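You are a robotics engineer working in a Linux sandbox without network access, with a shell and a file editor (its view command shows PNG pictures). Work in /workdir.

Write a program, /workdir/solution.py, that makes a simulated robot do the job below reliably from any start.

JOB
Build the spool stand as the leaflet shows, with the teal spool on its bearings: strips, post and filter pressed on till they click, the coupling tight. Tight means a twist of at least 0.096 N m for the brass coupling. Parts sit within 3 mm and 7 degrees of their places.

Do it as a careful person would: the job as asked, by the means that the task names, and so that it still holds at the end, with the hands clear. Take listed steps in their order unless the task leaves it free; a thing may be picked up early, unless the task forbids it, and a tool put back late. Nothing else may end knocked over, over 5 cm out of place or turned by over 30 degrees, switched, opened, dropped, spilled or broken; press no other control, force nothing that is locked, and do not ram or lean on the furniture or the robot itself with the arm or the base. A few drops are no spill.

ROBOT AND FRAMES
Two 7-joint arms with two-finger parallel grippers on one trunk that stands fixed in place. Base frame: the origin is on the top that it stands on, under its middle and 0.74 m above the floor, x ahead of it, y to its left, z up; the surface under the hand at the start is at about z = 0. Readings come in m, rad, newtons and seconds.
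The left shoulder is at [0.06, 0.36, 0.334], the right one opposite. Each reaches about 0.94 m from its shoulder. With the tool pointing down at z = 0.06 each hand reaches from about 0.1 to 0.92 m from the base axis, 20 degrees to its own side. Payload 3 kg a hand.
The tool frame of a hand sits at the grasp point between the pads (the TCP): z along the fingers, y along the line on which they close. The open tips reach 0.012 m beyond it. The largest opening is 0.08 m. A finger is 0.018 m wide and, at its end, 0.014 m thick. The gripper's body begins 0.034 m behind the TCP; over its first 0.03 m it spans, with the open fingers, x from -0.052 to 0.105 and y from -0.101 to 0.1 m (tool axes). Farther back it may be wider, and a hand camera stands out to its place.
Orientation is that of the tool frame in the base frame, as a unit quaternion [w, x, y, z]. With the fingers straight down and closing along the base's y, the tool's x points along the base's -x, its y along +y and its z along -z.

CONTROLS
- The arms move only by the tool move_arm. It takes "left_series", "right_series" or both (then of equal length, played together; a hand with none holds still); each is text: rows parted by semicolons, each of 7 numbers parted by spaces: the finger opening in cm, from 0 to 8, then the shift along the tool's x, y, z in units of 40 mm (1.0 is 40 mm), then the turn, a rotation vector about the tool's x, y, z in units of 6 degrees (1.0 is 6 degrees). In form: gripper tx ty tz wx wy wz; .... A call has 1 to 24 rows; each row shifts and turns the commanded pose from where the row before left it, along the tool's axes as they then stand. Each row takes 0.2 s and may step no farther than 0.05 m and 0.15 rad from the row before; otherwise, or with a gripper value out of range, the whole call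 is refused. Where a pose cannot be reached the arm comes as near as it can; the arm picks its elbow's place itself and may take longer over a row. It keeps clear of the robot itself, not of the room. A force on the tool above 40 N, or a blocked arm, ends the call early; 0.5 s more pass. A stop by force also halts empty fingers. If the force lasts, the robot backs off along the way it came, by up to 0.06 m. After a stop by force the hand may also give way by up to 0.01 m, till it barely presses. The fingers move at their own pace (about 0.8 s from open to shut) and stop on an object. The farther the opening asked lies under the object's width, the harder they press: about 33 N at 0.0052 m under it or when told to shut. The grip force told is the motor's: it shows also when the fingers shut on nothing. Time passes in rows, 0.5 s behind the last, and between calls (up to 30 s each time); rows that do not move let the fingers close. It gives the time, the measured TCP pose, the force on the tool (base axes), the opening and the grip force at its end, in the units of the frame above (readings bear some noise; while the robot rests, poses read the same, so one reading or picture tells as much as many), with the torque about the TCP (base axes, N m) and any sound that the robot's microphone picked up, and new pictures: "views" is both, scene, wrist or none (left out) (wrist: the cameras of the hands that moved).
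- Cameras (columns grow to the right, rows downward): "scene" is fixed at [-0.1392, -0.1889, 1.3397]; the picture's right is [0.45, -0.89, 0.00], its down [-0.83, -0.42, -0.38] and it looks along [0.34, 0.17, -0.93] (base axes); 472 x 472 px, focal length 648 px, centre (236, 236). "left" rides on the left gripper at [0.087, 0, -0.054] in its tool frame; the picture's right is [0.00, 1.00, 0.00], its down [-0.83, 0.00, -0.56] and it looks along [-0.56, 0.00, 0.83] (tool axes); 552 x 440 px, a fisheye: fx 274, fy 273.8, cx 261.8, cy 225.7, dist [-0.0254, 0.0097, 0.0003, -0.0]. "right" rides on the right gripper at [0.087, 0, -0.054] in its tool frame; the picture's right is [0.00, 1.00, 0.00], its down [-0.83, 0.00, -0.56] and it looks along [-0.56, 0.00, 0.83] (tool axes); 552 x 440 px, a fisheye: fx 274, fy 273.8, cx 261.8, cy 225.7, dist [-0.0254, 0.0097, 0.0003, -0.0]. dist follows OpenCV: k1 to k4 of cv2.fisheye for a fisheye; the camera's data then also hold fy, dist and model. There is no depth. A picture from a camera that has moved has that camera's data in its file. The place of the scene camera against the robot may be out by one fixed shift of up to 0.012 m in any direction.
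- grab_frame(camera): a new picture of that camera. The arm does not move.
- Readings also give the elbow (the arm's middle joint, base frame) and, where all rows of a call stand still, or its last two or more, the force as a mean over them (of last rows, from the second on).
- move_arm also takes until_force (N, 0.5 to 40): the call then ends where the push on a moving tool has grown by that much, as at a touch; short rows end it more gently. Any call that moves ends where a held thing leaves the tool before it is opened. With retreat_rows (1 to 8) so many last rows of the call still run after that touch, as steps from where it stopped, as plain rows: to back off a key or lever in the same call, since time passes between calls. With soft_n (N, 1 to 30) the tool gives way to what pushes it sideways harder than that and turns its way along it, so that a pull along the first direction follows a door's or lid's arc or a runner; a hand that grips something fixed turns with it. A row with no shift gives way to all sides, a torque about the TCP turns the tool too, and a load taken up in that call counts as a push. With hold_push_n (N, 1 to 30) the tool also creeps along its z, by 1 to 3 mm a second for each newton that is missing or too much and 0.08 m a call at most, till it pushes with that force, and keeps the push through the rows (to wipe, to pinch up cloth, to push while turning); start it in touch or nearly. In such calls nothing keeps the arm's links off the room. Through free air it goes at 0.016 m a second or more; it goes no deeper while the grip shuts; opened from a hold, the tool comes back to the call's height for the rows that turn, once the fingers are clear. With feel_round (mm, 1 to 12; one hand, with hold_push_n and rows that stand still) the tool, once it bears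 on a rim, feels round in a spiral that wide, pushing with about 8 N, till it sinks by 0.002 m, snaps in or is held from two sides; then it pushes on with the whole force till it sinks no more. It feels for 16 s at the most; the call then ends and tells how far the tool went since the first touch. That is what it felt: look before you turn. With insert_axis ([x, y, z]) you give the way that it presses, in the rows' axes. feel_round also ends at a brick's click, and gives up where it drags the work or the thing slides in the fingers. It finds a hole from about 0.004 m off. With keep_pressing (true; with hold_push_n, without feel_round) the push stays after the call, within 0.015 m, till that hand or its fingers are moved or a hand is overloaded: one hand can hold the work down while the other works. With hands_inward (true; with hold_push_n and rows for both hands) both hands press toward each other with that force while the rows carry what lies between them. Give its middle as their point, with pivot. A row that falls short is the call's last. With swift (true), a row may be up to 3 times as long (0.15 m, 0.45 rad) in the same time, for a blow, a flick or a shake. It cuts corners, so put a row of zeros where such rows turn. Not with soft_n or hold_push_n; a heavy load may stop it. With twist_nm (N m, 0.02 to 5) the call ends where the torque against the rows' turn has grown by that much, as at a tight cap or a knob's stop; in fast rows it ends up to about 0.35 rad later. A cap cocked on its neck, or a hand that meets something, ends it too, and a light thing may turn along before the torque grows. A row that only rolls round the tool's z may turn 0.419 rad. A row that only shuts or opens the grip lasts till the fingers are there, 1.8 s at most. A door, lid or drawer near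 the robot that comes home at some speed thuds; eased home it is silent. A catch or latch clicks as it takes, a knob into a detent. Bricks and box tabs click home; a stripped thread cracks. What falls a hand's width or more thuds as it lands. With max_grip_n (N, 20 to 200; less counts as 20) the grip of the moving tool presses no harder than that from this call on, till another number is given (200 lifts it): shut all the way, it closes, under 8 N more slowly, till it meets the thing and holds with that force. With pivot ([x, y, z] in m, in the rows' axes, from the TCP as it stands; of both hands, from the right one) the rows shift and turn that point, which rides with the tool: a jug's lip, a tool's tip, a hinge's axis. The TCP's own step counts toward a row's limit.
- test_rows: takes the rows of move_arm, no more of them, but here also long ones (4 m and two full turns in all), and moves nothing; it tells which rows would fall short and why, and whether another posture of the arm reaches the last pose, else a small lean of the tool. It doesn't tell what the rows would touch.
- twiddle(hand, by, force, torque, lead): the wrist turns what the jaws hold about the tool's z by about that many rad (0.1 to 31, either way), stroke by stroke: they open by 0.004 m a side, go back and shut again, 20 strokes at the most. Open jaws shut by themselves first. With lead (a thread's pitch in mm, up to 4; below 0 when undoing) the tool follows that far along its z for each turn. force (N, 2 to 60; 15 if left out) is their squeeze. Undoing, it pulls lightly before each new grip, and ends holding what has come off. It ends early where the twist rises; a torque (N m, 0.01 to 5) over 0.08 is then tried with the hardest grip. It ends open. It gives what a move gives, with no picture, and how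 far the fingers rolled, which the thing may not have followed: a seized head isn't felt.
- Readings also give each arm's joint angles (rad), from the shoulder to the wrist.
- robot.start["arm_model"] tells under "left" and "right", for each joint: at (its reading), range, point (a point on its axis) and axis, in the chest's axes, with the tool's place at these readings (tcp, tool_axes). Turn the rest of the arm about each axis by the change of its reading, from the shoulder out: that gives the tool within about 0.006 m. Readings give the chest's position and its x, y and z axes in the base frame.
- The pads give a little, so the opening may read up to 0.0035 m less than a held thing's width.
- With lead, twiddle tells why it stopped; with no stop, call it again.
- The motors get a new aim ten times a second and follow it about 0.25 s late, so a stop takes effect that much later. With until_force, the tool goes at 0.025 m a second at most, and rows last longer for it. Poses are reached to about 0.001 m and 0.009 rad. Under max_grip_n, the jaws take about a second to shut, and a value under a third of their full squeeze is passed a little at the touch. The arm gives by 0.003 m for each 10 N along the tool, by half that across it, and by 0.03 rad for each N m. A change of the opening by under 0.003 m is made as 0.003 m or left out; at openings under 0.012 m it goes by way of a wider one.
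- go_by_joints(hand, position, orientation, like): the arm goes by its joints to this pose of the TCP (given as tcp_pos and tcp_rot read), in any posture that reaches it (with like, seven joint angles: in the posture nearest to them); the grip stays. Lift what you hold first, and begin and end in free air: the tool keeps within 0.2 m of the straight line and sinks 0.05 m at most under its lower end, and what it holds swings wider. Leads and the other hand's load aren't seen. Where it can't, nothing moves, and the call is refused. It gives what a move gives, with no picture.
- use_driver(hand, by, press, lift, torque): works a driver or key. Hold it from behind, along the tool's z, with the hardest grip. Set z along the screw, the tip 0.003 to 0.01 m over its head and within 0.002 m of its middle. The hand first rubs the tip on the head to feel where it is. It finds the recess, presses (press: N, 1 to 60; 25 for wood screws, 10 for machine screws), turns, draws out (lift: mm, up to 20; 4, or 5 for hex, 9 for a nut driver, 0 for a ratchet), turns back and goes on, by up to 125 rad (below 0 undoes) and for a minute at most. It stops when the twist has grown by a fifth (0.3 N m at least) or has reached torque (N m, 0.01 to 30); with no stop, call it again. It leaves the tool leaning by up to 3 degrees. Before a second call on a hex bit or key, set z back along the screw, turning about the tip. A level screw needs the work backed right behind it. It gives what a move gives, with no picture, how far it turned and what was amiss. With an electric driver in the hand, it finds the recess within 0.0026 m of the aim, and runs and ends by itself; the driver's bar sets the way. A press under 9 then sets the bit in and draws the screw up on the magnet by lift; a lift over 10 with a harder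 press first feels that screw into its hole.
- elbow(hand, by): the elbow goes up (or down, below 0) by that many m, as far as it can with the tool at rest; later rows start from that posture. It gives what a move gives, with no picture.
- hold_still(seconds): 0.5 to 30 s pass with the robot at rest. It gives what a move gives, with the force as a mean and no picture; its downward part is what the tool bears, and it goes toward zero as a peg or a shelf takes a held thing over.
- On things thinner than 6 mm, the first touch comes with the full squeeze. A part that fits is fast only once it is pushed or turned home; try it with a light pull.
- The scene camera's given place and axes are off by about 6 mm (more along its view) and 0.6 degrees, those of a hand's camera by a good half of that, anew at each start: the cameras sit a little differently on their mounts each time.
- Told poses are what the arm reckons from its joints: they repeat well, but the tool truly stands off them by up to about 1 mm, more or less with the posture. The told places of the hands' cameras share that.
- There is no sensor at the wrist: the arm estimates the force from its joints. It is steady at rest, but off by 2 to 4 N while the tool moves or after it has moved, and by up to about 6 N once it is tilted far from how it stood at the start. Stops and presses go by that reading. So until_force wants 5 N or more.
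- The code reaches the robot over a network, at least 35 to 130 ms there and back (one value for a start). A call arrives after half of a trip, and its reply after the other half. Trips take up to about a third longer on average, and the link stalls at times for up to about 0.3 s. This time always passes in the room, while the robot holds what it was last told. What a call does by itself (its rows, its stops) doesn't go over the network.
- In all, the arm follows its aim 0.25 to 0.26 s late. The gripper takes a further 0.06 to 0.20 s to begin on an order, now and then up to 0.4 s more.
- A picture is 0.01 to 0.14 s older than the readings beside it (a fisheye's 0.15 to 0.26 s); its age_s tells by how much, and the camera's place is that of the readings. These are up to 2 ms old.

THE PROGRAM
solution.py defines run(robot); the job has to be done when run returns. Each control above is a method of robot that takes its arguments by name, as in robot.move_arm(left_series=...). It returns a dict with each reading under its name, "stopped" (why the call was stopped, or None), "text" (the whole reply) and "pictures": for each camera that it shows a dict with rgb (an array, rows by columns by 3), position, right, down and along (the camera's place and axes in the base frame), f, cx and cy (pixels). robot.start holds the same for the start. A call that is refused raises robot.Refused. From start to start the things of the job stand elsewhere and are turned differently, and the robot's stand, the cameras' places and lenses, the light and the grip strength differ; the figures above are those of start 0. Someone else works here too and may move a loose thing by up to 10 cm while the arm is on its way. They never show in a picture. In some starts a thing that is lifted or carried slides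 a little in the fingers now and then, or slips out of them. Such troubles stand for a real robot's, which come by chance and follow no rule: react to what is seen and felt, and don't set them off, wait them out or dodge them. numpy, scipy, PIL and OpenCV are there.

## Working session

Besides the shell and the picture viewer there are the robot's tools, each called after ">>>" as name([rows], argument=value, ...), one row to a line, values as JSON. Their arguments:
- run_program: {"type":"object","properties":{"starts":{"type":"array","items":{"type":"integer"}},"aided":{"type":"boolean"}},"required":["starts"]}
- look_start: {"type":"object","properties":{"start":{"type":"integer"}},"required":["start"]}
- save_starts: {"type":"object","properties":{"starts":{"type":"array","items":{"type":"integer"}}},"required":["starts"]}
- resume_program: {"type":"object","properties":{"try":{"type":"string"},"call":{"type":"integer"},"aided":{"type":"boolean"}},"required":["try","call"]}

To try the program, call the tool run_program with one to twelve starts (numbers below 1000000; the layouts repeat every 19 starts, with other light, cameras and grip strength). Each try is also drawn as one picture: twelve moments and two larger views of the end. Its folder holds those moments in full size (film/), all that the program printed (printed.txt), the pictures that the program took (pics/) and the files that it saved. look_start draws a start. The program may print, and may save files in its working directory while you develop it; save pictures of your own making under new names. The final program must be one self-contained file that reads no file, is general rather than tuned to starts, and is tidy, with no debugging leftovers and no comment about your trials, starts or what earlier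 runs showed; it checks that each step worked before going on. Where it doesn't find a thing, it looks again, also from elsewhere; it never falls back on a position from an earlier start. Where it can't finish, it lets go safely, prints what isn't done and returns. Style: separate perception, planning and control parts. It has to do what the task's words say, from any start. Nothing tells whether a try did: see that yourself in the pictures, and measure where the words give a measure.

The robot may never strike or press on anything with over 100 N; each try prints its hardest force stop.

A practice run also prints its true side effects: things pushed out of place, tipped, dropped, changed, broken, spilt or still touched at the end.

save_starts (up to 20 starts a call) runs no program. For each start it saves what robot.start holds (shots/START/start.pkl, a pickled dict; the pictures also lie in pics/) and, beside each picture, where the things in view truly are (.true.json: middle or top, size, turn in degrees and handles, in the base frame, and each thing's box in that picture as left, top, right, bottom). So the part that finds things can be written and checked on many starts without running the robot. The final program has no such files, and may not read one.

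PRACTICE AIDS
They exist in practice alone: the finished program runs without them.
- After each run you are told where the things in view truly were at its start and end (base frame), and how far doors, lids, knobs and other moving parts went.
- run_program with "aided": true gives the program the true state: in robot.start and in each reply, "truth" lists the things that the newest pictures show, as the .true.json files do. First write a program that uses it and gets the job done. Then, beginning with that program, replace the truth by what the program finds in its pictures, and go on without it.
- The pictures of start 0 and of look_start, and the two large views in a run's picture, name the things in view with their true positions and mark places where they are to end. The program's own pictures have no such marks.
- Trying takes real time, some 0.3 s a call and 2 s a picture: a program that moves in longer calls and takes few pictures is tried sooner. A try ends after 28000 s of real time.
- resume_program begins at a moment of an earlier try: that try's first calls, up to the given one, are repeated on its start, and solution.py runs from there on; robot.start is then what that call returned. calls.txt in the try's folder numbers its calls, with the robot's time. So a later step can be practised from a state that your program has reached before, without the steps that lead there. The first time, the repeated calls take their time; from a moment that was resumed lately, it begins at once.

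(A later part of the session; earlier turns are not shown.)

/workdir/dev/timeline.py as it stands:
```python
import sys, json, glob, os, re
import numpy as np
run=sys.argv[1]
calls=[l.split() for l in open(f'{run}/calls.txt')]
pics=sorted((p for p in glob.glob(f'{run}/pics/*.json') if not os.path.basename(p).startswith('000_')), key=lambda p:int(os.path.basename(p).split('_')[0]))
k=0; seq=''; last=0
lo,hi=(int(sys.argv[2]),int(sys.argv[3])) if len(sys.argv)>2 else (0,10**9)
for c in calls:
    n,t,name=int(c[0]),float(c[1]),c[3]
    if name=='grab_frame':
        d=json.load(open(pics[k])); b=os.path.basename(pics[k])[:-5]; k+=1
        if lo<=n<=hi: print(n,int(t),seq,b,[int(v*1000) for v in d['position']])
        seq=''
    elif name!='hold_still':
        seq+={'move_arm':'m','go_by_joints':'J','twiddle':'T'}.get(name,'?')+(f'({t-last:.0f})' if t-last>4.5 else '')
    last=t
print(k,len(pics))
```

View /workdir/runs/096_start207/film.png

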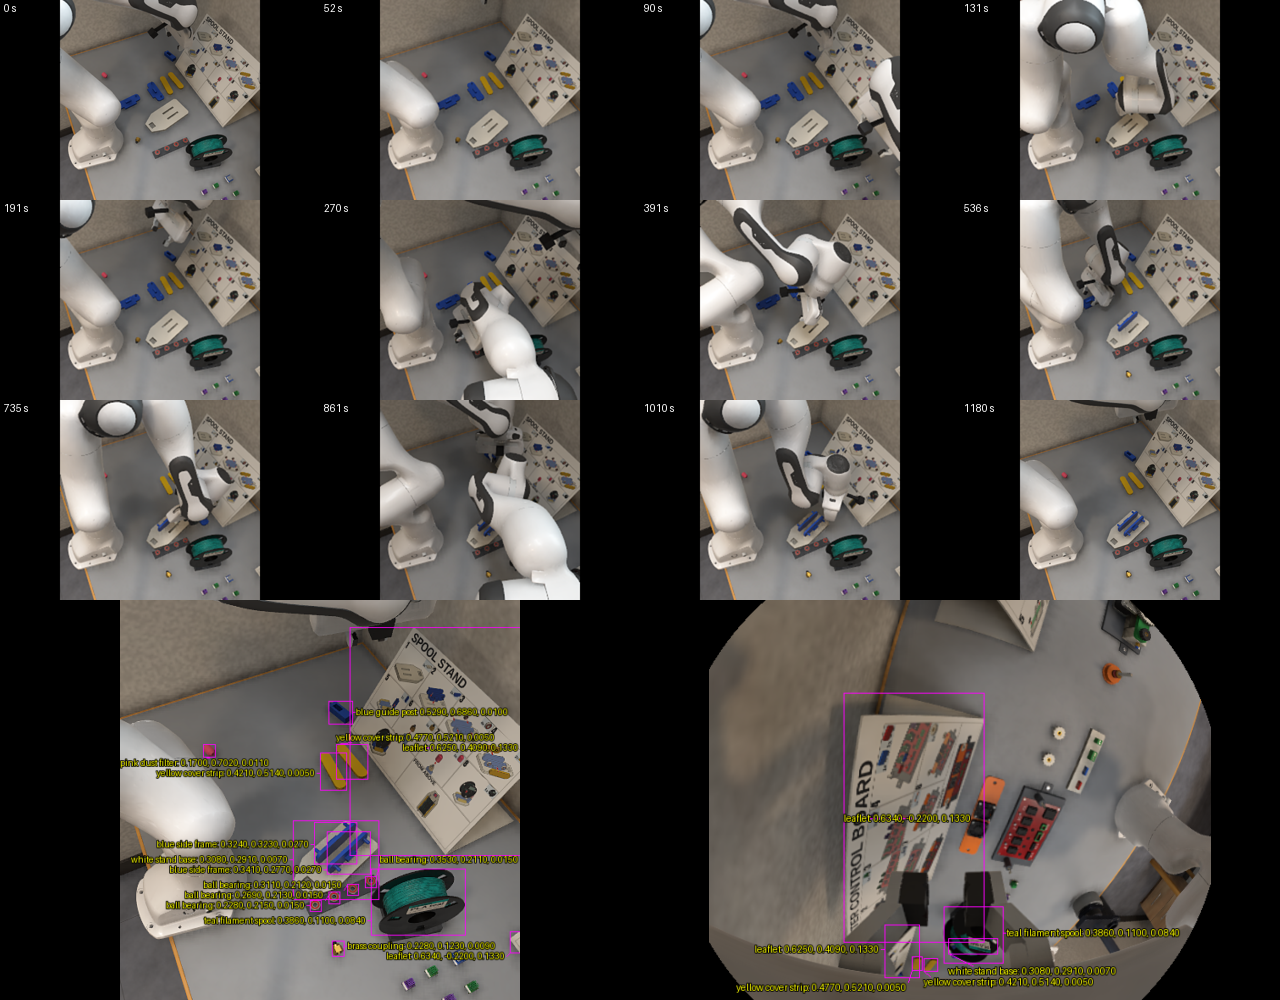

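```bash
cd /workdir && cat dev/src/80_task.py
```

```text
# ======================================================================================
# Control: the job as a whole
# ======================================================================================

PATIENCE = 10           # how many troubles one step may have


def do_step(crew, step):
    cell = crew.cell
    seat = seat_of(cell, step)
    if cell.carried() and (cell.carried().name != seat.name or step in cell.fitted):
        put_back(crew, cell.carried())
    if step in cell.fitted:
        part = cell.fitted[step]
        fitting = min(all_fittings(cell, crew.kinematics, seat), key=lambda way: way.cost - 5 * (way.hold is part.grasp), default=None)
        if not fitting:
            raise Trouble(f"there is no way to the {seat.name}")
        crew.arms[fitting.side].set_grip(fitting.hold.opening)
    else:
        for side in (-1, 1):
            if seat.name == "strip" and ("strip", side) not in cell.fitted:
                check_bearings(crew, cell.fitted["frame", side])
        part, fitting = fetch(crew, seat)
    job = Job(crew, part, seat, fitting)
    job.bring()
    FITTERS[seat.name](job)
    cell.done.add(step)


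def back_off(crew):
    """Forgets what has slipped out of a hand, opens the hands that carry nothing, and gets both out of close quarters."""
    for arm in crew.arms.values():
        part = crew.cell.held_by(arm.side)
        if part and arm.opening < part.grasp.width / 2:
            crew.cell.lose(part, arm.pose[:3, 3])
        if arm.grip == 0 and not crew.cell.held_by(arm.side):
            arm.set_grip(arm.opening + 8 * MM)
    for arm in crew.arms.values():
        arm.leave()


def recover(crew):
    """Gets clear and looks how things stand. A part with which a step keeps failing is put back, to be taken afresh."""
    back_off(crew)
    review(crew)
    if crew.troubles % 3 == 0:
        empty_hands(crew)


def withdraw(crew):
    """Takes both hands well up and away from the work."""
    def route_for(sides):
        route = crew.route()
        for side in sides:
            route = route and route.retired(side, lambda posture: crew.kinematics[side].tool(posture)[2, 3] > 0.35)
        return route

    crew.go(first_of(map(route_for, itertools.permutations(SIDES))))


def persist(crew, task, recovery=recover):
    """Does a task; after a trouble, or a fit or plan that has broken down, recovers and starts it anew."""
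    for troubles in range(PATIENCE):
        crew.note_troubles(troubles)
        try:
            if troubles:
                recovery(crew)
            return task(crew)
        except (Trouble, ValueError, LookupError) as trouble:
            print(f"{type(trouble).__name__}: {trouble}.")
    raise Trouble("there have been too many troubles")


def do_next_step(crew):
    cell = crew.cell
    if cell.workplace is None or np.dot(apart(cell.workplace, cell.base.pose()), (1, 0.1)) > 0.025:
        place_base(crew)
    if crew.troubles < 2:
        free_small_parts(crew)
    do_step(crew, cell.next_step())


def run(robot):
    crew = Crew(robot)
    try:
        persist(crew, take_stock, start_over)
        while crew.cell.next_step():
            persist(crew, do_next_step)
        print("The stand is built.")
    except Trouble as trouble:
        print(f"Giving up: {trouble}. Not done:", ", ".join(step[0] for step in STEPS if step not in crew.cell.done))
    for task in (back_off, empty_hands, withdraw):
        with contextlib.suppress(Trouble):
            persist(crew, task, back_off)
```

```bash
cd /workdir && cat dev/src/50_plans.py
```

```text
# ======================================================================================
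# Planning: picking up, handing over and fitting
# ======================================================================================

PICK_HEIGHT = 0.065
HANDOVER_RUN = 0.055
PINCH_RUN = 0.045
PINCH_OPENING = 0.041


class Pick:
    """A way to come down on a part: the grasp is meant for the part turned by the symmetry."""

    def __init__(self, side, grasp, symmetry, line):
        self.side, self.grasp, self.symmetry, self.line, self.cost = side, grasp, symmetry, line, line.cost + grasp.risk


class Fitting:
    """A way to bring a part to its seat, turned by the spin; where the other hand helps, with its line and its (frame, pinch)."""

    def __init__(self, cost, side, hold, spin, line, helping=None, pinch=None):
        self.cost, self.side, self.hold, self.spin, self.line = cost, side, hold, spin, line
        self.helping, self.pinch = helping, pinch


def cheapest(plans):
    return min((plan for plan in plans if plan), key=lambda plan: plan.cost, default=None)


def plan_pick(cell, kinematics, side, part, grasp, pose=None):
    """The easiest way to come down on the part, where it is or at that pose, with this grasp; or None."""
    clearance = Clearance(kinematics[side], grasp.opening, cell.obstacles([part]))
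    plans = []
    for symmetry in HANDLING[part.name].symmetries:
        tool = (part.pose() if pose is None else pose) @ symmetry @ grasp.pose
        line = (tool @ turn(y=-grasp.tilt * DEG))[2, 2] < -0.88 and plan_line(clearance, [shift(z=PICK_HEIGHT) @ tool, tool])
        plans.append(line and Pick(side, grasp, symmetry, line))
    return cheapest(plans)


def all_picks(cell, kinematics, part, pose=None):
    handling = HANDLING[part.name]
    grasps = handling.holds + handling.picks + handling.spares
    return filter(None, (plan_pick(cell, kinematics, side, part, grasp, pose) for grasp in grasps for side in SIDES))


def helping_lines(cell, kinematics, side, places):
    """The lines on which this hand can come to pinch frames at these ends, each with its frame and its grasp."""
    lines = {}
    for frame, end in places:
        for pinch in pinches(end):
            tool = frame.pose() @ pinch.pose
            clearance = Clearance(kinematics[side], pinch.opening, cell.obstacles(cell.rails()))
            for line in plan_lines(clearance, [tool @ shift(z=-PINCH_RUN), tool], tries=4, variety=0.4):
                lines[line] = frame, pinch
    return lines


def fitting_ways(seat, hold, in_part):
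    """The tool poses with which a part can be fitted, for each symmetry that leaves the hand above it."""
    if seat.name == "strip":
        held = [seat.at(offset) @ pitched(hold) @ in_part for offset in seat.way]
        yield pitched(hold), held + [seat.carrier.pose() @ over_strip(hold, height, 16) for height in (27, -3)]
        return
    for symmetry in HANDLING[seat.name].symmetries:
        tools = [seat.at(offset) @ symmetry @ in_part for offset in seat.way]
        if (seat.at() @ symmetry @ hold.pose)[2, 2] < -0.75:
            yield symmetry, tools + [tools[-1] @ turn(z=STROKE)] * (seat.name == "coupling")


def plan_fittings(cell, kinematics, seat, side, holds, part=None):
    """For each of the holds, the easiest way for this hand to fit a part. If the part is given, it is already in the hand."""
    fittings, helpers = [], {}
    for hold in holds:
        ways = fitting_ways(seat, hold, inverse(part.place.pose) if part else hold.pose)
        if seat.name == "strip":
            clearance = Clearance(kinematics[side], PINCH_OPENING, cell.obstacles(cell.rails()))
            places = ((seat.carrier, -strip_end(hold)),)
        else:
            clearance = Clearance(kinematics[side], hold.opening, cell.obstacles([cell.fitted.get(seat.step)]))
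            places = tuple((cell.fitted["frame", s], -s) for s in (1, -1) if seat.name == "coupling")
        if not places:
            lines = [(symmetry, plan_line(clearance, tools), 2 * (1 + tools[0][2, 2])) for symmetry, tools in ways]
            fittings.append(cheapest(line and Fitting(line.cost + slant, side, hold, symmetry, line) for symmetry, line, slant in lines))
            continue
        lines = {line: symmetry for symmetry, tools in ways for line in plan_lines(clearance, tools, tries=4, variety=0.4)}
        if lines and places not in helpers:
            helpers[places] = helping_lines(cell, kinematics, OTHER[side], places)
        both = lines and plan_together(list(lines), list(helpers[places]))
        if both:
            cost, line, helping = both
            fittings.append(Fitting(cost, side, hold, lines[line], line, helping, helpers[places][helping]))
    return sorted((fitting for fitting in fittings if fitting), key=lambda fitting: fitting.cost)


def all_fittings(cell, kinematics, seat):
    return [fitting for side in SIDES for fitting in plan_fittings(cell, kinematics, seat, side, HANDLING[seat.name].holds)]


def tightness(room):
    return 40 * max(0.025 - room, 0)


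def plan_transfers(cell, kinematics, part, fittings, pose=None):
    """The ways to pick the part up for one of the fittings, as (cost, pick, fitting), the best first."""
    picks, plans = {}, []
    for fitting in fittings:
        ways = [(fitting.side, fitting.hold, 0.025)]
        ways += [(OTHER[fitting.side], grasp, room_between(grasp, fitting.hold)) for grasp in HANDLING[part.name].picks]
        for side, grasp, room in ways:
            if room and (side, grasp) not in picks:
                picks[side, grasp] = plan_pick(cell, kinematics, side, part, grasp, pose)
            if room and picks[side, grasp]:
                plans.append((picks[side, grasp].cost + fitting.cost + tightness(room), picks[side, grasp], fitting))
    return sorted(plans, key=lambda plan: plan[0])


def plan_handover(cell, route, part, hold, wanted=12):
    """The route on to where the other hand is about to take a held part with that hold: low, and over bare table if possible."""
    giver, taker, clearances, rng = part.carrier, OTHER[part.carrier], route.clearances, route.rng
    air, things, found = clearances[giver].air, cell.obstacles(table=Boxes()), []
    middle = np.clip((0.35, 0.02, 0.2), air[0] + 0.08, air[1] - 0.08)
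    for attempt in range(6000):
        place = middle + rng.normal(size=3) * (0.06, 0.09, 0.03) * (1 + attempt / 2000)
        pose = pose_of(Rotation.random(rng=rng).as_matrix(), place) @ shift(*-part.shape.middle)
        tools = {giver: pose @ inverse(part.place.pose), taker: pose @ hold.pose}
        if max(tool[2, 2] for tool in tools.values()) > attempt / 12000 - 0.3 or tools["left"][1, 2] > tools["right"][1, 2]:
            continue
        if (place != np.clip(place, *air)).any() or not all(len(clearances[s].kinematics.postures(tools[s], 0.3)) for s in SIDES):
            continue
        away = {side: tool @ shift(z=-HANDOVER_RUN) for side, tool in tools.items()}
        giving = plan_line(clearances[giver], [away[giver], tools[giver]], tries=2)
        taking = giving and plan_line(clearances[taker].beside(clearances[giver], giving.last, True), [away[taker], tools[taker]], tries=2)
        if taking:
            cluttered = max(0.08 - things.distances(place[None] * (1, 1, 0)).min(), 0)
            cost = giving.cost + taking.cost + 5 * place[2] + 10 * cluttered + 2 * apart(route.tool(giver), tools[giver])[0]
            found.append((cost, (giver, giving.last, (0, 0, 0)), (taker, taking.first, -0.08 * tools[taker][:3, 2])))
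        if len(found) >= wanted:
            break
    return first_of(route.gathered(*goals) for _, *goals in sorted(found, key=lambda plan: plan[0])[:4])


def viewpoints(target, distances, slants):
    """Tool poses whose camera has the target well in sight, from these distances and angles off the vertical."""
    for yaw, distance, slant, low in itertools.product(np.arange(18) * 20 * DEG, distances, slants, (-15, 0, 15)):
        tilt = 34 + low - slant
        tool = turn(z=yaw) @ DOWN @ turn(y=tilt * DEG)
        if -28 <= tilt <= 40:
            yield shift(*target - apply(tool @ LENS @ turn(x=-low * DEG), (0, 0, distance))) @ tool


def plan_looks(clearance, tools, penalty, near):
    """Postures for those of the tool poses that can be reached, the easiest and least penalised first."""
    tools = np.array(list(tools))
    options = []
    for tool in tools[clearance.of_hand(tools) > 10 * MM]:
        postures = clearance.kinematics.postures(tool, 0.15)[:40:4]
        if len(postures):
            costs = penalty(tool) + clearance.kinematics.strain(postures) + 0.3 * np.linalg.norm(postures - near, axis=1)
            options.append((costs.min(), postures[np.argsort(costs)]))
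    for _, postures in sorted(options, key=lambda option: option[0]):
        yield from postures[(clearance.of(postures) > (0.01, 0.025)).all(1)][:1]


def plan_watch(cell, route, fitting, seat):
    """The route on to where one hand is about to fit a part while the other sees the seat from another side."""
    def penalty(view):
        eye = (view @ LENS)[:3, 3]
        return 3 * abs(unit(eye - target) @ own) + 12 * np.linalg.norm(eye - target) + 5 * blinds.hide(eye, points).mean()

    line, shape, other = fitting.line, KINDS[seat.name].shape, OTHER[fitting.side]
    target, points = apply(seat.at(), shape.middle), apply(seat.at(), shape.points[::max(1, len(shape.points) // 12)])
    tool = line.clearance.kinematics.tool(line.last)
    own = unit((tool @ LENS)[:3, 3] - target)
    blinds = sum((part.boxes() for part in cell.standing()), (PALM + WRIST).moved(tool))
    clearance = route.clearance(other, [line.first, *line.postures[::-3]])
    postures = plan_looks(clearance, viewpoints(target, (0.15, 0.19, 0.23, 0.28, 0.34, 0.4), (45, 55, 65)), penalty, route.joints[other])
    return first_of(route.gathered((fitting.side, line.first), (other, posture)) for posture in itertools.islice(postures, 0, 6, 3))


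def plan_help(route, fitting):
    """The route on to where the helping hand is about to pinch its frame."""
    side, first = OTHER[fitting.side], fitting.helping.first
    return route.to(side, first, -0.04 * route.clearances[side].kinematics.tool(first)[:3, 2], make_way=False)


def plan_standby(route, fitting):
    """The route on to where one hand is about to fit a part and the other stands by, with a free way on to help."""
    line, other = fitting.line, OTHER[fitting.side]
    for above in (0.06, 0.06, 0.02, 0, 0):
        clearance = route.clearance(other, plan_run(route.clearances[fitting.side], line.first, (0, 0, above)) + list(line.postures[::3]))
        posture = plan_escape(clearance, fitting.helping.first, route.rng, 0.035)[-1]
        gathered = clearance.of(posture).min() > 0 and route.gathered((fitting.side, line.first), (other, posture, (0, 0, 0)))
        if gathered and plan_help(gathered.through(fitting.side, line.postures[:len(line.postures) // 2]), fitting):
            return gathered
    return None


# ======================================================================================
# Planning: moving things on the table
# ======================================================================================

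WORKPLACE = np.array([0.32, 0.08])      # where both arms work best
AT_EASE = 2.5                           # the cost up to which a fitting is easy
NUDGE_OPENING = 0.005
SMALL = 0.025                           # the radius up to which a part counts as small
SLANTS = ((0, 0), (-20, 5), (-20, 0), (-26, 5), (-26, 0), (25, 5), (25, 0), (40, 5), (50, 5))       # tilts in degrees, with depths in mm

# The parts that serve as rakes, each with the places where its flank ends (in mm) and the directions in which it runs from there.
RAKES = {"post": ((0 * Z, Z), (POST_TOP * Z, -Z)), "strip": ((-48 * X, X), (48 * X, -X))}
GAP_PLACES = (-6, -44)                  # where along the base, in mm, the open fingers go down to cover the gap between the frames
AWKWARD = 6.0                           # the cost from which a part is better laid elsewhere first


def free_places(cell, part, attitude, keep_off=Boxes(), middle=WORKPLACE):
    """Poses in which the part would lie in this attitude on a free piece of table, those near the middle first."""
    things, rest = cell.obstacles([part], Boxes()) + keep_off, part.kind.resting(attitude)
    spots = np.array(list(itertools.product(np.arange(0.2, 0.52, 0.03), np.arange(-0.18, cell.left_edge - 0.1, 0.03))))
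    for spot in spots[np.argsort(np.linalg.norm(spots - middle, axis=1))]:
        for spin in spins(8):
            pose = shift(*spot) @ spin @ rest
            if part.shape.boxes.moved(pose).gaps(things).min() > 0.025:
                yield pose


def plan_put_downs(cell, kinematics, side, part, grasp, pose, near):
    """Up to two lines on which a hand that is near these joints can lay the part at the pose."""
    tool, clearance = pose @ grasp.pose, Clearance(kinematics[side], grasp.opening, cell.obstacles([part]))
    return itertools.islice(plan_lines(clearance, [shift(z=PICK_HEIGHT) @ tool, tool], near, variety=0.4), 2)


def swept(shape, start, goal):
    return sum((shape.boxes.moved(pose) for pose in between(start, goal, 0.015, 0.12)), Boxes())


def plan_slide(kinematics, things, part, goal, riders=()):
    """The easiest pick whose line goes on to slide the part, with those that ride on it, over the table to the goal; or None.

    A grasp that grips the part is preferred to one that only presses on it.
    """
    handling, plans = HANDLING[part.name], []
    for grasp, side, symmetry in itertools.product(handling.slides, SIDES, handling.symmetries):
        start, end = part.pose() @ symmetry @ grasp.pose, goal @ symmetry @ grasp.pose
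        clearance = Clearance(kinematics[side], grasp.opening, things)
        wanted = grasp.width or not any(plan.grasp.width for plan in plans)
        free = wanted and all(clearance.among(rider.boxes()).of_hand(start[None]) > 0 for rider in riders)
        line = free and plan_line(clearance, [shift(z=PICK_HEIGHT) @ start, start, end])
        plans += [Pick(side, grasp, symmetry, line)] if line else []
    return cheapest(plans)


def plan_shifting(cell, kinematics, part, cost_at, keep_off=Boxes(), wanted=5):
    """A way to bring the part elsewhere, to a pose whose cost_at is low: (cost, pick, such poses with the best first), or None."""
    handling, start = HANDLING[part.name], part.pose()
    picks = sorted(all_picks(cell, kinematics, part), key=lambda pick: pick.cost)[:8]
    things, plans = cell.obstacles([part], Boxes()), []

    def lift_to(pose):
        for pick in picks:
            for line in plan_put_downs(cell, kinematics, pick.side, part, pick.grasp.settled, pose @ pick.symmetry, pick.line.first):
                return pick.cost + line.cost, pick
        return None

    def slide_to(pose):
        pick = plan_slide(kinematics, things + TABLE, part, pose)
        return pick and (pick.cost + 10 * apart(start, pose)[0], pick)

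    for pose in itertools.islice(free_places(cell, part, pose_of(start[:3, :3]), keep_off, WORKPLACE if picks else start[:2, 3]), 400):
        if picks or handling.slides and apart(start, pose)[1] < 1.6 and swept(part.shape, start, pose).gaps(things).min() > 3 * MM:
            cost = cost_at(pose)
            way = np.isfinite(cost) and (lift_to if picks else slide_to)(pose)
            plans += [(cost + way[0], way[1], pose)] if way else []
        if len(plans) >= wanted:
            break
    plans.sort(key=lambda plan: plan[0])
    return (*plans[0][:2], [pose for *_, pose in plans]) if plans else None


def ways_out(cell, kinematics, part):
    """Shifts that take a part clear of the other things without driving it into them; first those after which it can be picked up.

    Drawn along its axis, a part that stands on its edge falls flat, and a round one does not roll.
    """
    things, boxes, middle, ways = cell.obstacles([part], kinematics["left"].feet.grown(0.045)), part.boxes(), part.middle(), []
    flat = shift(*middle[:2]) @ part.kind.resting(pose_of(part.pose()[:3, :3]))
    for spin, length in itertools.product(spins(16), (0.03, 0.05, 0.08, 0.12)):
        way = length * spin[:3, 0]
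        gaps = [boxes.moved(shift(*share * way)).gaps(things).min() for share in np.linspace(0, 1, 9)]
        if min(gaps) > min(gaps[0], 0) - 2 * MM:
            room = min(part.shape.boxes.moved(shift(*way) @ flat).gaps(things).min(), 0.035)
            remote, axial = max(np.linalg.norm((middle + way)[:2] - WORKPLACE), 0.15), abs(spin[:3, 0] @ part.pose()[:3, 2])
            stuck = part.spread is not LEANING and not any(all_picks(cell, kinematics, part, shift(*way) @ flat))
            ways.append((stuck + length - 4 * room + 2 * remote - 0.1 * axial, way))
    return [way for _, way in sorted(ways, key=lambda one: one[0])]


class Touch:
    """How the fingers meet a part that they are to draw along: round it, or shut and on top of it."""

    def __init__(self, cost, pose, opening=NUDGE_OPENING):
        self.cost, self.pose, self.opening, self.grips = cost, pose, opening, opening > NUDGE_OPENING


def rough_grips(part):
    """Touches with the fingers round a small part, whichever way it lies between them."""
    corners, core = apply(part.pose(), part.shape.corners) / MM, apply(part.pose(), part.shape.core) / MM
    for spin, (tilt, depth) in itertools.product(spins(24), SLANTS) if part.shape.radius < SMALL else ():
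        tip = (*core[:2] + depth * np.sign(tilt) * spin[:2, 0], corners[:, 2].min() + 2)
        grasp = Grasp(tip, -Z, spin[:3, 0], 2 * np.abs((corners - core) @ spin[:3, 1]).max(), tilt)
        yield Touch(abs(tilt) / 30 - depth / 5, grasp.pose, grasp.opening)


def presses(part):
    """Touches with the shut finger tips on top of the part's main piece; they cost the more, the more they slant or stand off."""
    for along in (0, 4, -4):
        core = part.shape.core + along * MM * Z
        above = apply(part.pose(), core) + 0.1 * Z
        depth = 0.1 * part.shape.hits(apply(inverse(part.pose()), above), core[None]).min()
        for spin, tilt, inset in itertools.product(spins(24), (0, -20, -30, -38, 25, 50, 60), (0, 3)) if depth < 0.11 else ():
            tool = shift(*above - depth * Z) @ spin @ DOWN @ turn(y=tilt * DEG) @ shift((9 - inset) * MM * np.sign(tilt), 0, -TIP)
            yield Touch(abs(tilt) / 30 + (abs(along) + inset) / 4, tool)


def way_onto(tool):
    """The poses by which the fingers come onto a part: along themselves, and the last bit straight down."""
    return [shift(z=0.015) @ tool @ shift(z=-0.05), shift(z=0.015) @ tool, tool]


def plan_pull(cell, kinematics, part, ways, touches, off_feet):
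    """How to pull a part one of the ways with one of the touches: (side, line, touch, way), or None."""
    things = cell.obstacles([part], TABLE.moved(shift(z=-2.5 * MM)))
    lines = ((touch, side, plan_line(Clearance(kinematics[side], touch.opening, things, off_feet=off_feet), way_onto(touch.pose), tries=2))
             for touch in sorted(touches, key=lambda touch: touch.cost) for side in SIDES)
    options = sorted(itertools.islice((option for option in lines if option[2]), 60), key=lambda option: option[0].cost + option[2].cost)
    for way, (touch, side, onto) in itertools.product(ways, options[:12]):
        line = plan_line(onto.clearance, way_onto(touch.pose) + [shift(*way) @ touch.pose])
        if line:
            return side, line, touch, way
    return None


def rake_poses(rake, part, way, overlap):
    """Poses just over the table in which the rake's flank stands across the way behind the part, and ends that far past its core."""
    ahead, lying, core = unit(way), rake.pose(), apply(part.pose(), part.shape.core)
    for (end, flank), along in itertools.product(RAKES[rake.name], (np.cross(Z, ahead), np.cross(ahead, Z))):
        x, y, z = lying[:3, :3] @ flank
        turned = turn(z=np.arctan2(along[1], along[0]) - np.arctan2(y, x)) @ shift(*-apply(lying, end * MM)) @ lying
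        corners = apply(turned, rake.shape.corners)
        behind = ((apply(part.pose(), part.shape.corners) - core) @ ahead).min() - (corners @ ahead).max() - 3 * MM
        if abs(z) < 0.05:
            yield shift(*(core + behind * ahead - overlap * along)[:2], 3 * MM - corners[:, 2].min()) @ turned


def plan_raking(cell, kinematics, part, ways):
    """How to push a small part one of the ways with a long one, where no finger gets at it: (rake, pick, line, pose, way), or None."""
    def plans(rake, way, overlap):
        things = cell.obstacles([part, rake], feet)
        for pose in rake_poses(rake, part, way, overlap):
            for pick in picks[rake] if swept(rake.shape, pose, shift(*way) @ pose).gaps(things).min() > 3 * MM else ():
                tool = pose @ pick.symmetry @ pick.grasp.pose
                first = shift(*0.03 * unit(tool[:2, 3] - part.middle()[:2]), PICK_HEIGHT) @ tool
                clearance = Clearance(kinematics[pick.side], pick.grasp.width, cell.obstacles([rake]), off_feet=FOOT_MARGIN)
                line = plan_line(clearance, [first, shift(z=0.03) @ tool, tool, shift(*way) @ tool], pick.line.first, 2)
                if line:
                    yield rake, pick, line, pose @ pick.symmetry, way

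    rakes = cell.lying(*RAKES) if part.shape.radius < SMALL else []
    feet = sum((arm.foot + FOOT_FRONT.moved(shift(*arm.shoulder[:2])) for arm in kinematics.values()), Boxes())
    picks = {rake: [pick for pick in all_picks(cell, kinematics, rake) if pick.grasp is pick.grasp.settled] for rake in rakes}
    return first_of(min(plans(rake, way, overlap), key=lambda plan: plan[1].cost + plan[2].cost, default=None)
                    for way, overlap, rake in itertools.product(ways, (0.016, 0.01, 0.007), rakes))


def plan_fishing(cell, kinematics, kind, along):
    """How to reach between the frames, with the fingers open along the gap, and on to a free place: (pick, goal), or None."""
    def plans(place):
        for side, camera in itertools.product(SIDES, (X, -X)):
            grasp = Grasp((0, along, BASE_TOP + 2), -Z, camera, 72)
            start = cell.base.pose() @ grasp.pose
            goal = shift(*(place - start)[:2, 3], -BASE_TOP * MM) @ start
            line = plan_line(Clearance(kinematics[side], grasp.opening, things), [up @ start, start, up @ start, up @ goal, goal])
            if line:
                yield Pick(side, grasp, UPRIGHT, line), goal

    things, up = cell.obstacles(), shift(z=PICK_HEIGHT)
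    places = itertools.islice(free_places(cell, Part(kind, UPRIGHT), UPRIGHT), 0, 480, 8)
    return first_of(min(plans(place), key=lambda plan: plan[0].cost, default=None) for place in places)


def plan_clearings(cell, kinematics, seat):
    """The loose parts that keep the hands from the seat, each with a way to shift it if there is one."""
    loose = cell.movables()
    fitting = cheapest(all_fittings(cell.with_parts([part for part in cell.parts if part not in loose]), kinematics, seat))
    for part in loose if fitting else ():
        def cost_at(pose):
            boxes, lines = part.shape.boxes.moved(pose).grown(5 * MM), filter(None, (fitting.line, fitting.helping))
            return np.inf if any(line.clearance.among(boxes).of(line.postures).min() < 0 for line in lines) else 0

        if cost_at(part.pose()):
            yield part, plan_shifting(cell, kinematics, part, cost_at)


def plan_drag(cell, kinematics, wanted=8):
    """If the base is badly placed for the work, where to drag it: (pick, pose, the parts in the way), or None."""
    def unease(pose):
        return sum(max(cost - AT_EASE, 0) + 0.2 * cost for cost in rehearse(cell, kinematics, pose))

    @functools.cache
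    def in_the_way(index):
        """The loose parts that the base meets on its way to that goal; None if it meets anything else."""
        if BASE.boxes.moved(goals[index]).gaps(fixed).min() < 0.015:
            return None
        way = swept(BASE, start, goals[index])
        return [part for part in loose if way.gaps(part.boxes()).min() < 5 * MM] if way.gaps(fixed).min() > 3 * MM else None

    base, start, loose, riders = cell.base, cell.base.pose(), cell.movables(), list(cell.fitted.values())
    fixed = cell.obstacles([base, *loose, *riders], Boxes())
    grid = itertools.product(np.arange(0.26, 0.47, 0.02), np.arange(-0.04, max(start[1, 3] + 0.05, 0.2), 0.02), np.arange(-90, 91, 15))
    goals = [shift(x, y) @ turn(z=yaw * DEG + yaw_of(start)) for x, y, yaw in grid]
    efforts = np.array([np.dot(apart(start, goal), (3, 0.3)) for goal in goals])
    order = np.argsort(efforts + [8 * np.linalg.norm(goal[:2, 3] - WORKPLACE) for goal in goals])
    best, plan, tried = unease(start), None, []
    for allowed in (0, 1, 2, 3):
        for index in order:
            if best < AT_EASE + 1.5 * allowed or len(tried) >= wanted * (allowed + 1):
                break
            goal, parts = goals[index], in_the_way(index)
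            if parts is None or len(parts) != allowed or any(np.dot(apart(goal, other), (1, 0.07)) < 0.03 for other in tried):
                continue
            pick = plan_slide(kinematics, cell.obstacles([base, *parts, *riders]), base, goal, riders)
            if pick:
                tried.append(goal)
                cost = unease(goal) + efforts[index] + 0.2 * pick.cost + 1.5 * allowed + (not pick.grasp.width)
                if cost < best:
                    best, plan = cost, (pick, goal, parts)
    return plan


def stages(cell, base_pose):
    """For each step that is still to do, the stand as it will be by then with the base at that pose, and the step's seat."""
    model = cell.with_parts([Part(KINDS["base"], base_pose)] + cell.lying("spool"))
    for step in STEPS:
        seat = seat_of(model, step)
        if step not in cell.done:
            yield model, seat
        model = model.with_parts(model.parts + [Part(KINDS[seat.name], UPRIGHT)])
        model.seat(model.parts[-1], seat)


def rehearse(cell, kinematics, base_pose):
    """For the steps that are still to do, what the easiest fitting would cost with the base at that pose."""
    for model, seat in stages(cell, base_pose):
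        yield min((fitting.cost for fitting in all_fittings(model, kinematics, seat)), default=50)
```

```bash
cd /workdir && cat dev/src/70_skills.py
```

```text
# ======================================================================================
# Control: picking up, handing over and moving things on the table
# ======================================================================================

def grip(arm, part, grasp):
    """Shuts the fingers on the part and checks its width."""
    arm.set_grip(0)
    if not grasp.width - 5 * MM < arm.opening < max(grasp.width + 2 * MM, grasp.opening - 6 * MM):
        raise Trouble(f"the {arm.side} hand shut to {arm.opening / MM:.1f} mm on the {part.name}")


def come_down(crew, part, pick):
    """Brings the open fingers round the part, led by the hand's camera; gives the arm."""
    arm, grasp = crew.arms[pick.side], pick.grasp
    part.hand_to(None, part.pose() @ pick.symmetry, *part.spread)
    crew.cell.hints = [part.middle()]
    arm.set_grip(grasp.opening)
    crew.travel(pick.side, pick.line)
    for height in (PICK_HEIGHT, 0.025):
        arm.way_out = [shift(z=PICK_HEIGHT) @ part.pose() @ grasp.pose]
        arm.reach(shift(z=height) @ part.pose() @ grasp.pose)
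        views = crew.sight([pick.side], [part], pick.side)
        if part.name in ("strip", "post", "coupling", "filter") and height == PICK_HEIGHT and turn_round(views, part, crew.cell.parts):
            raise Trouble(f"the {part.name} lies the other way round")
        goal = part.pose() @ grasp.pose
        if pick.line.clearance.of_hand(np.array([shift(z=0.025) @ goal, goal])).min() < -2.5 * MM:
            raise Trouble(f"the {part.name} has come too near to something else")
    arm.reach(shift(z=0.025) @ goal, goal, step=0.005, until_force=10)
    return arm


def pick_up(crew, part, pick):
    arm = come_down(crew, part, pick)
    grip(arm, part, pick.grasp)
    part.grasp, part.origin, part.spread = pick.grasp.settled, (pick, part.pose()), LYING
    part.hand_to(pick.side, inverse(part.grasp.pose), *GRIPPED)
    arm.leave()
    crew.sight([pick.side], [part], pick.side)


def lay(crew, part, poses):
    """Lays a part that is held as it was picked up on the table, at the first of the poses that the hand gets to."""
    cell, arm = crew.cell, crew.arms[part.carrier]
    lines = ((pose, line) for pose in poses for line in plan_put_downs(cell, crew.kinematics, arm.side, part, part.grasp, pose, arm.joints))
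    for pose, line in itertools.islice(lines, 8):
        route = crew.route().to(arm.side, line.first, then=line.postures)
        if route:
            break
    else:
        raise Trouble(f"there is no way to put the {part.name} down")
    goal = pose @ part.grasp.pose
    crew.go(route)
    arm.way_out = [shift(z=PICK_HEIGHT) @ goal]
    arm.reach(shift(z=0.02) @ goal)
    arm.line(goal, step=0.004, until_force=6)
    arm.set_grip(part.grasp.opening)
    part.hand_to(None, pose, *LYING)
    cell.hints = [part.middle()]
    arm.leave()
    crew.sight([arm.side], [part], arm.side)


def slide(crew, part, pick, goal):
    """Moves a part over the table: gripped, or else under the pressure of the finger tips."""
    arm, grasp = come_down(crew, part, pick), pick.grasp
    if grasp.width:
        grip(arm, part, grasp)
    pressure = shift(z=0 if grasp.width else -2.5 * MM)
    goal = shift(z=part.pose()[2, 3] - goal[2, 3]) @ goal @ pick.symmetry
    arm.line(pressure @ arm.aim, pressure @ goal @ grasp.pose, step=0.006)
    part.hand_to(None, inverse(pressure) @ arm.aim @ inverse(grasp.pose), *LYING)
    arm.set_grip(grasp.opening)
    arm.way_out = [shift(z=PICK_HEIGHT) @ arm.aim]
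    arm.leave()
    crew.sight([pick.side], [part], pick.side)


def pull(crew, side, line, touch, way):
    """Pulls what is between or under the finger tips along the way, or till they slip off it."""
    arm, crew.cell.hints = crew.arms[side], [touch.pose[:3, 3]]
    arm.set_grip(touch.opening)
    crew.travel(side, line)
    arm.way_out = [arm.aim]
    arm.reach(way_onto(touch.pose)[1])
    if touch.grips:
        arm.reach(touch.pose, step=0.003, until_force=8)
        arm.set_grip(0, 20)
        arm.advance(way, step=0.004)
        arm.set_grip(touch.opening)
    else:
        arm.line(shift(z=-0.01) @ touch.pose, step=0.003, until_force=6)
        level, strokes = arm.pose[2, 3], round(np.linalg.norm(way) / 0.01)
        for stroke in [0 * way] + [way / strokes] * strokes:
            poses = [shift(*share * stroke) @ arm.aim for share in (0.25, 0.5, 0.75, 1)]
            arm.play(poses, hold_push_n=7, insert_axis=(-touch.pose[2, :3]).tolist())
            if arm.pose[2, 3] < level - 6 * MM:
                break
    arm.way_out = way_onto(arm.aim)[1::-1]
    arm.leave()


def rake_out(crew, rake, pick, line, pose, way):
    """Picks up the rake and pushes it from that pose along the way."""
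    pick_up(crew, rake, pick)
    arm, tool = crew.arms[pick.side], pose @ inverse(rake.place.pose)
    crew.travel(pick.side, line)
    crew.cell.hints = [pose[:3, 3]]
    for goal in (shift(z=0.03) @ tool, tool):
        arm.way_out = [arm.aim, *arm.way_out]
        arm.reach(goal, step=0.004, until_force=10)
    arm.advance(way, step=0.005, until_force=10)
    arm.way_out = [shift(z=PICK_HEIGHT) @ arm.aim]
    arm.leave()


def feel_in_gap(crew, pick):
    """Shuts the fingers between the frames; tells whether they have come out with something."""
    cell, arm = crew.cell, crew.arms[pick.side]
    arm.set_grip(pick.grasp.opening)
    crew.travel(pick.side, pick.line)
    crew.sight([pick.side], [cell.base.doubt(*LYING), *cell.landmarks()], pick.side)
    goal = cell.base.pose() @ pick.grasp.pose
    arm.way_out = [shift(z=PICK_HEIGHT) @ goal]
    arm.creep(shift(z=0.042) @ goal, (0, 0, -0.008))
    with contextlib.suppress(Trouble):
        arm.reach(goal, step=0.003, until_force=6)
        arm.set_grip(0)
        arm.reach(*arm.way_out, step=0.004)
        return True
    arm.set_grip(arm.opening + 12 * MM)
    arm.leave()
    return False


def fish(crew, kind):
    """Feels for a small part between the frames, where it is too dark to see well, and sets it on the open table."""
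    cell = crew.cell
    for along in GAP_PLACES if kind.shape.radius < SMALL and cell.has_gap() else ():
        pick, goal = plan_fishing(cell, crew.kinematics, kind, along) or (None, None)
        if pick and feel_in_gap(crew, pick):
            arm, cell.hints = crew.arms[pick.side], [goal[:3, 3] * (1, 1, 0)]
            arm.way_out = [shift(z=PICK_HEIGHT) @ goal]
            arm.reach(*arm.way_out, shift(z=0.02) @ goal)
            arm.line(goal, step=0.003, until_force=6)
            arm.set_grip(arm.opening + 12 * MM)
            arm.leave()
            return review(crew)
    raise Trouble(f"no {kind.name} is to be found")


def nudge(crew, part):
    """Brings a part that cannot be picked up to a freer place, and looks how it has come to lie there."""
    cell, kinematics, start = crew.cell, crew.kinematics, part.middle()
    if part.shape.radius < SMALL and cell.in_gap(part):
        cell.lose(part, start)
        return fish(crew, part.kind)
    task = cell, kinematics, part, ways_out(cell, kinematics, part)
    means = [(pull, lambda: plan_pull(*task, rough_grips(part), FOOT_MARGIN)), (rake_out, lambda: plan_raking(*task)),
             (pull, lambda: plan_pull(*task, presses(part), ARM_MARGIN))]
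    first = cell.vain_nudges % len(means)
    cell.vain_nudges += 1
    for act, planner in means[first:] + means[:first]:
        plan = planner()
        if plan:
            break
    else:
        raise Trouble(f"no hand can get at the {part.name}")
    act(crew, *plan)
    part.hand_to(None, shift(*plan[-1]) @ part.pose(), *LEANING)
    empty_hands(crew)
    cell.hints = [start]
    cell.lose(part, part.middle())
    review(crew)
    if any(np.linalg.norm(other.middle() - start) < 8 * MM for other in cell.lying(part.name)):
        raise Trouble(f"the {part.name} has not come along")
    cell.vain_nudges = 0


def move_aside(crew, part, shifting):
    """Brings a part elsewhere as planned; without a plan, nudges it."""
    if not shifting:
        return nudge(crew, part)
    _, pick, poses = shifting
    if pick.grasp in HANDLING[part.name].slides:
        return slide(crew, part, pick, poses[0])
    pick_up(crew, part, pick)
    lay(crew, part, [pose @ pick.symmetry for pose in poses])


def hand_over(crew, part, grasp):
    """Passes a part to the other hand, which takes it with that grasp."""
    giver, taker = crew.arms[part.carrier], crew.arms[OTHER[part.carrier]]
    taker.set_grip(grasp.opening)
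    crew.go(first_of(plan_handover(crew.cell, crew.route(), part, grasp) for _ in range(3)))
    taker.way_out = [taker.aim]
    for distance in (HANDOVER_RUN, 0.028):
        taker.reach(part.pose(crew.tools()) @ grasp.pose @ shift(z=-distance))
        views = crew.sight(SIDES, [part.doubt(*GRIPPED)], taker.side)
        if not room_between(part.grasp, grasp, inverse(part.place.pose), slack=1.5 * MM):
            raise Trouble(f"the {part.name} has slid too far for the other hand")
    goal = part.pose(views[0].tools) @ grasp.pose
    taker.reach(goal @ shift(z=-0.028), goal, step=0.005, until_force=10)
    grip(taker, part, grasp)
    opening, part.grasp = part.grasp.opening + 4 * MM, grasp
    part.hand_to(taker.side, inverse(grasp.pose), *GRIPPED)
    giver.way_out, taker.way_out = [giver.aim @ shift(z=-HANDOVER_RUN)], []
    giver.set_grip(opening)
    giver.leave()
    crew.sight(SIDES, [part], taker.side)


def put_back(crew, part):
    """Lays a part where it was taken from, or else on a free place near by."""
    cell, (pick, origin) = crew.cell, part.origin
    if part.carrier != pick.side:
        hand_over(crew, part, pick.grasp.settled)
    vacant = all(part.shape.boxes.moved(origin).gaps(other.boxes()).min() > 2 * MM for other in cell.standing())
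    elsewhere = free_places(cell, part, pose_of(origin[:3, :3]), middle=origin[:2, 3])
    lay(crew, part, itertools.chain([origin] * vacant, itertools.islice(elsewhere, 200)))


def empty_hands(crew):
    if crew.cell.carried():
        put_back(crew, crew.cell.carried())


def place_base(crew):
    """If both arms cannot work well at the base where it lies, slides it to where they can."""
    cell = crew.cell
    plan = plan_drag(cell, crew.kinematics)
    if plan and cell.carried():
        empty_hands(crew)
        plan = plan_drag(cell, crew.kinematics)
    if plan:
        pick, goal, in_the_way = plan
        for part in in_the_way:
            shifting = plan_shifting(cell, crew.kinematics, part, lambda pose: 0, swept(BASE, cell.base.pose(), goal))
            if not shifting:
                raise Trouble(f"the {part.name} is in the base's way")
            move_aside(crew, part, shifting)
        slide(crew, cell.base, pick, goal)
        if apart(cell.base.pose(), goal)[0] > 12 * MM:
            raise Trouble("the base has not come to its place")
    cell.workplace = cell.base.pose()


def free_small_parts(crew):
    """Moves those of the last parts that the hands could hardly get at once the stand has grown beside them."""
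    cell, kinematics = crew.cell, crew.kinematics
    for model, seat in stages(cell, cell.base.pose()):
        for _ in range(3 * (seat.name in ("post", "coupling", "filter"))):
            def cost_at(pose):
                return 0 if any(itertools.islice(all_picks(model, kinematics, part, pose), 2, None)) else np.inf

            part = next(iter(cell.lying(seat.name)), None)
            if not part or not cost_at(part.pose()):
                break
            empty_hands(crew)
            move_aside(crew, part, plan_shifting(cell, kinematics, part, cost_at))


def make_room(crew, seat):
    """No hand gets to the seat: moves aside what lies in the way, or else has the base placed anew."""
    for part, shifting in plan_clearings(crew.cell, crew.kinematics, seat):
        if shifting or part.middle()[2] > BASE_TOP * MM or crew.troubles:
            return move_aside(crew, part, shifting)
    crew.cell.workplace = None
    raise Trouble(f"there is no way to the {seat.name}'s place")


def take(crew, seat):
    """Picks up a part for the seat; if none lies well for that, brings one to a better place."""
    cell, kinematics, parts = crew.cell, crew.kinematics, crew.cell.lying(seat.name)
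    if not parts:
        return fish(crew, KINDS[seat.name])
    fittings = all_fittings(cell, kinematics, seat)
    if not fittings:
        return make_room(crew, seat)
    plans = [(cost, pick, part) for part in parts for cost, pick, _ in plan_transfers(cell, kinematics, part, fittings)]
    cost, pick, part = min(plans, key=lambda plan: plan[0], default=(np.inf, None, None))
    for other in parts if cost > AWKWARD else ():
        def cost_at(pose):
            return min([plan[0] for plan in plan_transfers(cell, kinematics, other, fittings, pose)], default=np.inf)

        shifting = plan_shifting(cell, kinematics, other, cost_at)
        if shifting and shifting[0] + 1 < cost:
            return move_aside(crew, other, shifting)
    if pick and not (part.spread is LEANING and crew.troubles % 3 == 2):
        return pick_up(crew, part, pick)
    part = part or parts[crew.troubles % len(parts)]
    if part in cell.stands:
        raise Trouble(f"no hand can get at the {seat.name}")
    nudge(crew, part)


def fetch(crew, seat):
    """Gets a part for the seat into a hand that can fit it; gives the part and the fitting."""
    cell, handling = crew.cell, HANDLING[seat.name]
    for _ in range(10):
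        part = cell.carried()
        if not part:
            take(crew, seat)
            if cell.next_step() != seat.step or seat.step in cell.fitted or seat.carrier not in cell.parts:
                raise Trouble("the stand has changed")
            continue
        tool = inverse(part.place.pose)
        if part.grasp in handling.holds and np.all(np.less(apart(tool, part.grasp.pose), (5 * MM, 15 * DEG))):
            for fitting in plan_fittings(cell, crew.kinematics, seat, part.carrier, [part.grasp], part):
                return part, fitting
        rooms = {hold: room_between(part.grasp, hold, tool) for hold in handling.holds if part.grasp in handling.picks}
        fittings = plan_fittings(cell, crew.kinematics, seat, OTHER[part.carrier], [hold for hold in rooms if rooms[hold]])
        if fittings:
            hand_over(crew, part, min(fittings, key=lambda way: way.cost + tightness(rooms[way.hold])).hold)
        else:
            put_back(crew, part)
    raise Trouble(f"no hand gets a good hold on the {seat.name}")
```

```bash
cd /workdir && python3 dev/timeline.py runs/096_start207 0 760 | cut -c1-170 | awk 'NR%1==0' | grep -v -E "^$" | head -150; head -5 runs/096_start207/calls.txt | cut -c1-200
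```

```text
2 2  002_left [359, 503, 339]
3 2  003_right [525, 82, 328]
6 5 m 007_right [350, 51, 409]
9 8 m 010_left [352, 351, 409]
12 11 m 014_left [353, 503, 409]
15 14 m 017_right [350, 203, 409]
20 36 J(18)Jm 023_left [286, 370, 146]
24 42 JJ 028_left [400, 408, 128]
28 47 JJ 033_left [382, 268, 120]
35 59 JJJJm 042_right [283, 370, 146]
40 66 JJm 048_right [313, 248, 112]
45 73 JJJ 054_right [395, 353, 142]
54 88 JJJJmJm 065_left [359, 503, 339]
55 88  066_right [525, 82, 328]
58 91 m 070_right [326, 52, 395]
61 94 m 073_left [350, 353, 391]
64 97 m 077_left [335, 503, 388]
67 99 m 080_right [332, 203, 428]
72 121 J(18)Jm 086_left [290, 289, 155]
76 127 JJ 091_left [369, 239, 128]
84 142 JJJJJJ 101_left [335, 349, 141]
101 162 JJJJJJJJmmJJmJm 123_left [359, 503, 338]
102 162  124_right [525, 81, 327]
105 165 m 128_right [322, 51, 394]
108 168 m 131_left [358, 351, 405]
111 171 m 134_left [342, 503, 425]
114 174 m 138_right [358, 203, 402]
119 195 J(17)Jm 144_left [290, 294, 155]
125 202 JJJJ 151_left [410, 294, 111]
129 208 JJ 155_left [320, 198, 120]
138 222 JJJJJJm 165_right [252, 276, 147]
143 230 JJm 171_right [355, 202, 112]
148 238 JJJ 177_right [376, 357, 120]
174 293 m(18)JJJJmmmmmmmmmmmmJJJJJJm 206_left [153, 241, 337]
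179 301 JJm 212_left [315, 105, 213]
185 309 JJJm 218_left [102, 92, 174]
191 333 m(18)JJm 225_left [361, 234, 285]
195 337 Jm 229_left [215, 85, 267]
202 346 JJJJm 237_left [383, 375, 267]
206 350 Jm 241_left [438, 294, 193]
213 361 JJJJm 248_left [285, 180, 142]
221 380 J(8)JJJJm 257_left [234, 321, 168]
234 408 m(6)m(5)JJJJJJJmm 271_right [288, 293, 102]
237 410 m 274_right [288, 292, 61]
243 417 mmmm 281_right [286, 291, 102]
255 433 mJJJmmmmmm 293_right [188, 21, 101]
263 445 mJJJmm 302_left [247, 497, 92]
266 447 m 305_left [247, 498, 51]
272 454 mmmm 311_left [248, 498, 92]
285 473 mJJmmJJJJmm 325_left [271, 497, 129]
286 473  326_right [308, 269, 239]
289 475 m 329_left [271, 497, 129]
290 476  330_right [294, 290, 228]
297 484 mmmmm 338_left [270, 544, 158]
298 484  339_right [278, 314, 219]
310 501 JJJJJJmJJm 351_left [379, 625, 168]
311 501  352_right [243, 285, 173]
314 505 m 355_left [379, 625, 168]
315 505  356_right [241, 286, 134]
326 517 mmmmmmmmm 368_left [379, 625, 168]
327 517  369_right [242, 286, 165]
338 533 mmmJJJJmm 380_left [193, 497, 177]
341 536 m 384_left [194, 497, 137]
347 543 mmmm 390_left [194, 497, 176]
352 549 mJm 395_left [217, 486, 178]
356 554 JJ 399_left [314, 575, 137]
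362 564 JJJm 405_left [116, 691, 258]
367 584 J(15)Jm 411_left [295, 280, 184]
372 591 JJJ 416_left [417, 330, 142]
378 599 JJJJ 423_left [397, 216, 142]
389 620 m(6)JJJJJJJm 434_left [223, 434, 162]
392 623 m 437_left [222, 447, 129]
398 630 mmmm 444_left [222, 447, 169]
415 656 JJJJJJJJJmmmmmm 462_left [402, 293, 164]
419 661 Jm 467_left [365, 298, 160]
424 669 JJm 472_left [527, 399, 150]
428 674 JJ 476_left [529, 249, 175]
433 683 JJm 481_left [293, 296, 184]
438 691 JJm 486_left [425, 290, 142]
444 701 JJJJ 493_left [322, 215, 167]
454 717 mJJJJJmm 503_right [366, 290, 117]
457 720 m 506_right [365, 291, 78]
466 732 mmmJJJm 515_left [520, 388, 160]
471 740 JJm 521_left [395, 272, 175]
475 746 Jm 525_left [506, 232, 175]
480 752 mJm 530_left [296, 279, 184]
485 761 JJm 535_left [418, 251, 143]
491 768 JJJm 541_left [400, 446, 218]
498 780 mJJJm 549_left [369, 289, 116]
501 783 m 552_left [369, 290, 75]
507 790 mmmm 558_left [370, 290, 115]
518 809 mJ(5)JJmJJmm 569_left [455, 280, 130]
519 810  570_right [304, 176, 291]
522 812 m 573_left [455, 280, 130]
523 812  574_right [313, 188, 268]
530 820 mmmmm 582_left [478, 326, 146]
531 820  583_right [323, 201, 243]
546 846 JJJJJJJmJJJJm 598_left [523, 590, 193]
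547 846  599_right [430, 316, 150]
550 849 m 602_left [523, 590, 193]
551 849  603_right [430, 317, 106]
562 860 mmmmmmmmm 615_left [523, 590, 193]
563 861  616_right [430, 317, 135]
575 882 mJJJJJJJJJ 628_left [565, 263, 159]
580 889 JJm 633_left [448, 413, 149]
584 895 Jm 637_left [359, 259, 149]
589 901 JJm 642_left [293, 296, 184]
594 910 JJm 648_left [417, 250, 142]
598 914 Jm 652_left [418, 480, 264]
602 921 J(5)m 656_left [441, 290, 193]
609 932 JJJJm 663_left [289, 175, 142]
619 951 J(6)JJJJJJm 673_left [237, 317, 169]
626 965 J(6)JJJm 681_left [294, 296, 184]
631 973 JJJ 686_left [425, 290, 142]
638 985 JJJJm 693_left [271, 74, 265]
644 998 J(6)JJm 699_left [294, 295, 184]
649 1007 JJm 704_left [425, 289, 143]
654 1014 JJJ 710_left [322, 214, 167]
659 1024 J(5)JJ 715_left [362, 200, 152]
666 1033 JJJJm 722_left [422, 385, 181]
671 1040 JJJ 727_left [200, 250, 142]
677 1053 J(5)JJm 733_left [297, 300, 184]
682 1061 JJm 738_left [425, 290, 143]
687 1069 JJJ 744_left [322, 214, 168]
691 1077 J(5)J 748_left [361, 200, 152]
698 1087 JJJJm 755_left [423, 385, 180]
706 1101 JJJJJm 763_left [237, 316, 168]
713 1115 J(6)JJJm 770_left [294, 296, 184]
718 1123 JJm 776_left [425, 290, 143]
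724 1132 JJJJ 782_left [330, 175, 142]
731 1145 J(5)JJJm 789_left [306, 306, 184]
741 1158 JJJJJmmJ 802_left [398, 215, 142]
749 1173 J(5)JJJJm 810_left [478, 352, 220]
133 133
1 2.5 s hold_still
2 2.5 s grab_frame
3 2.7 s grab_frame
4 4.5 s move_arm
5 5.6 s hold_still
```

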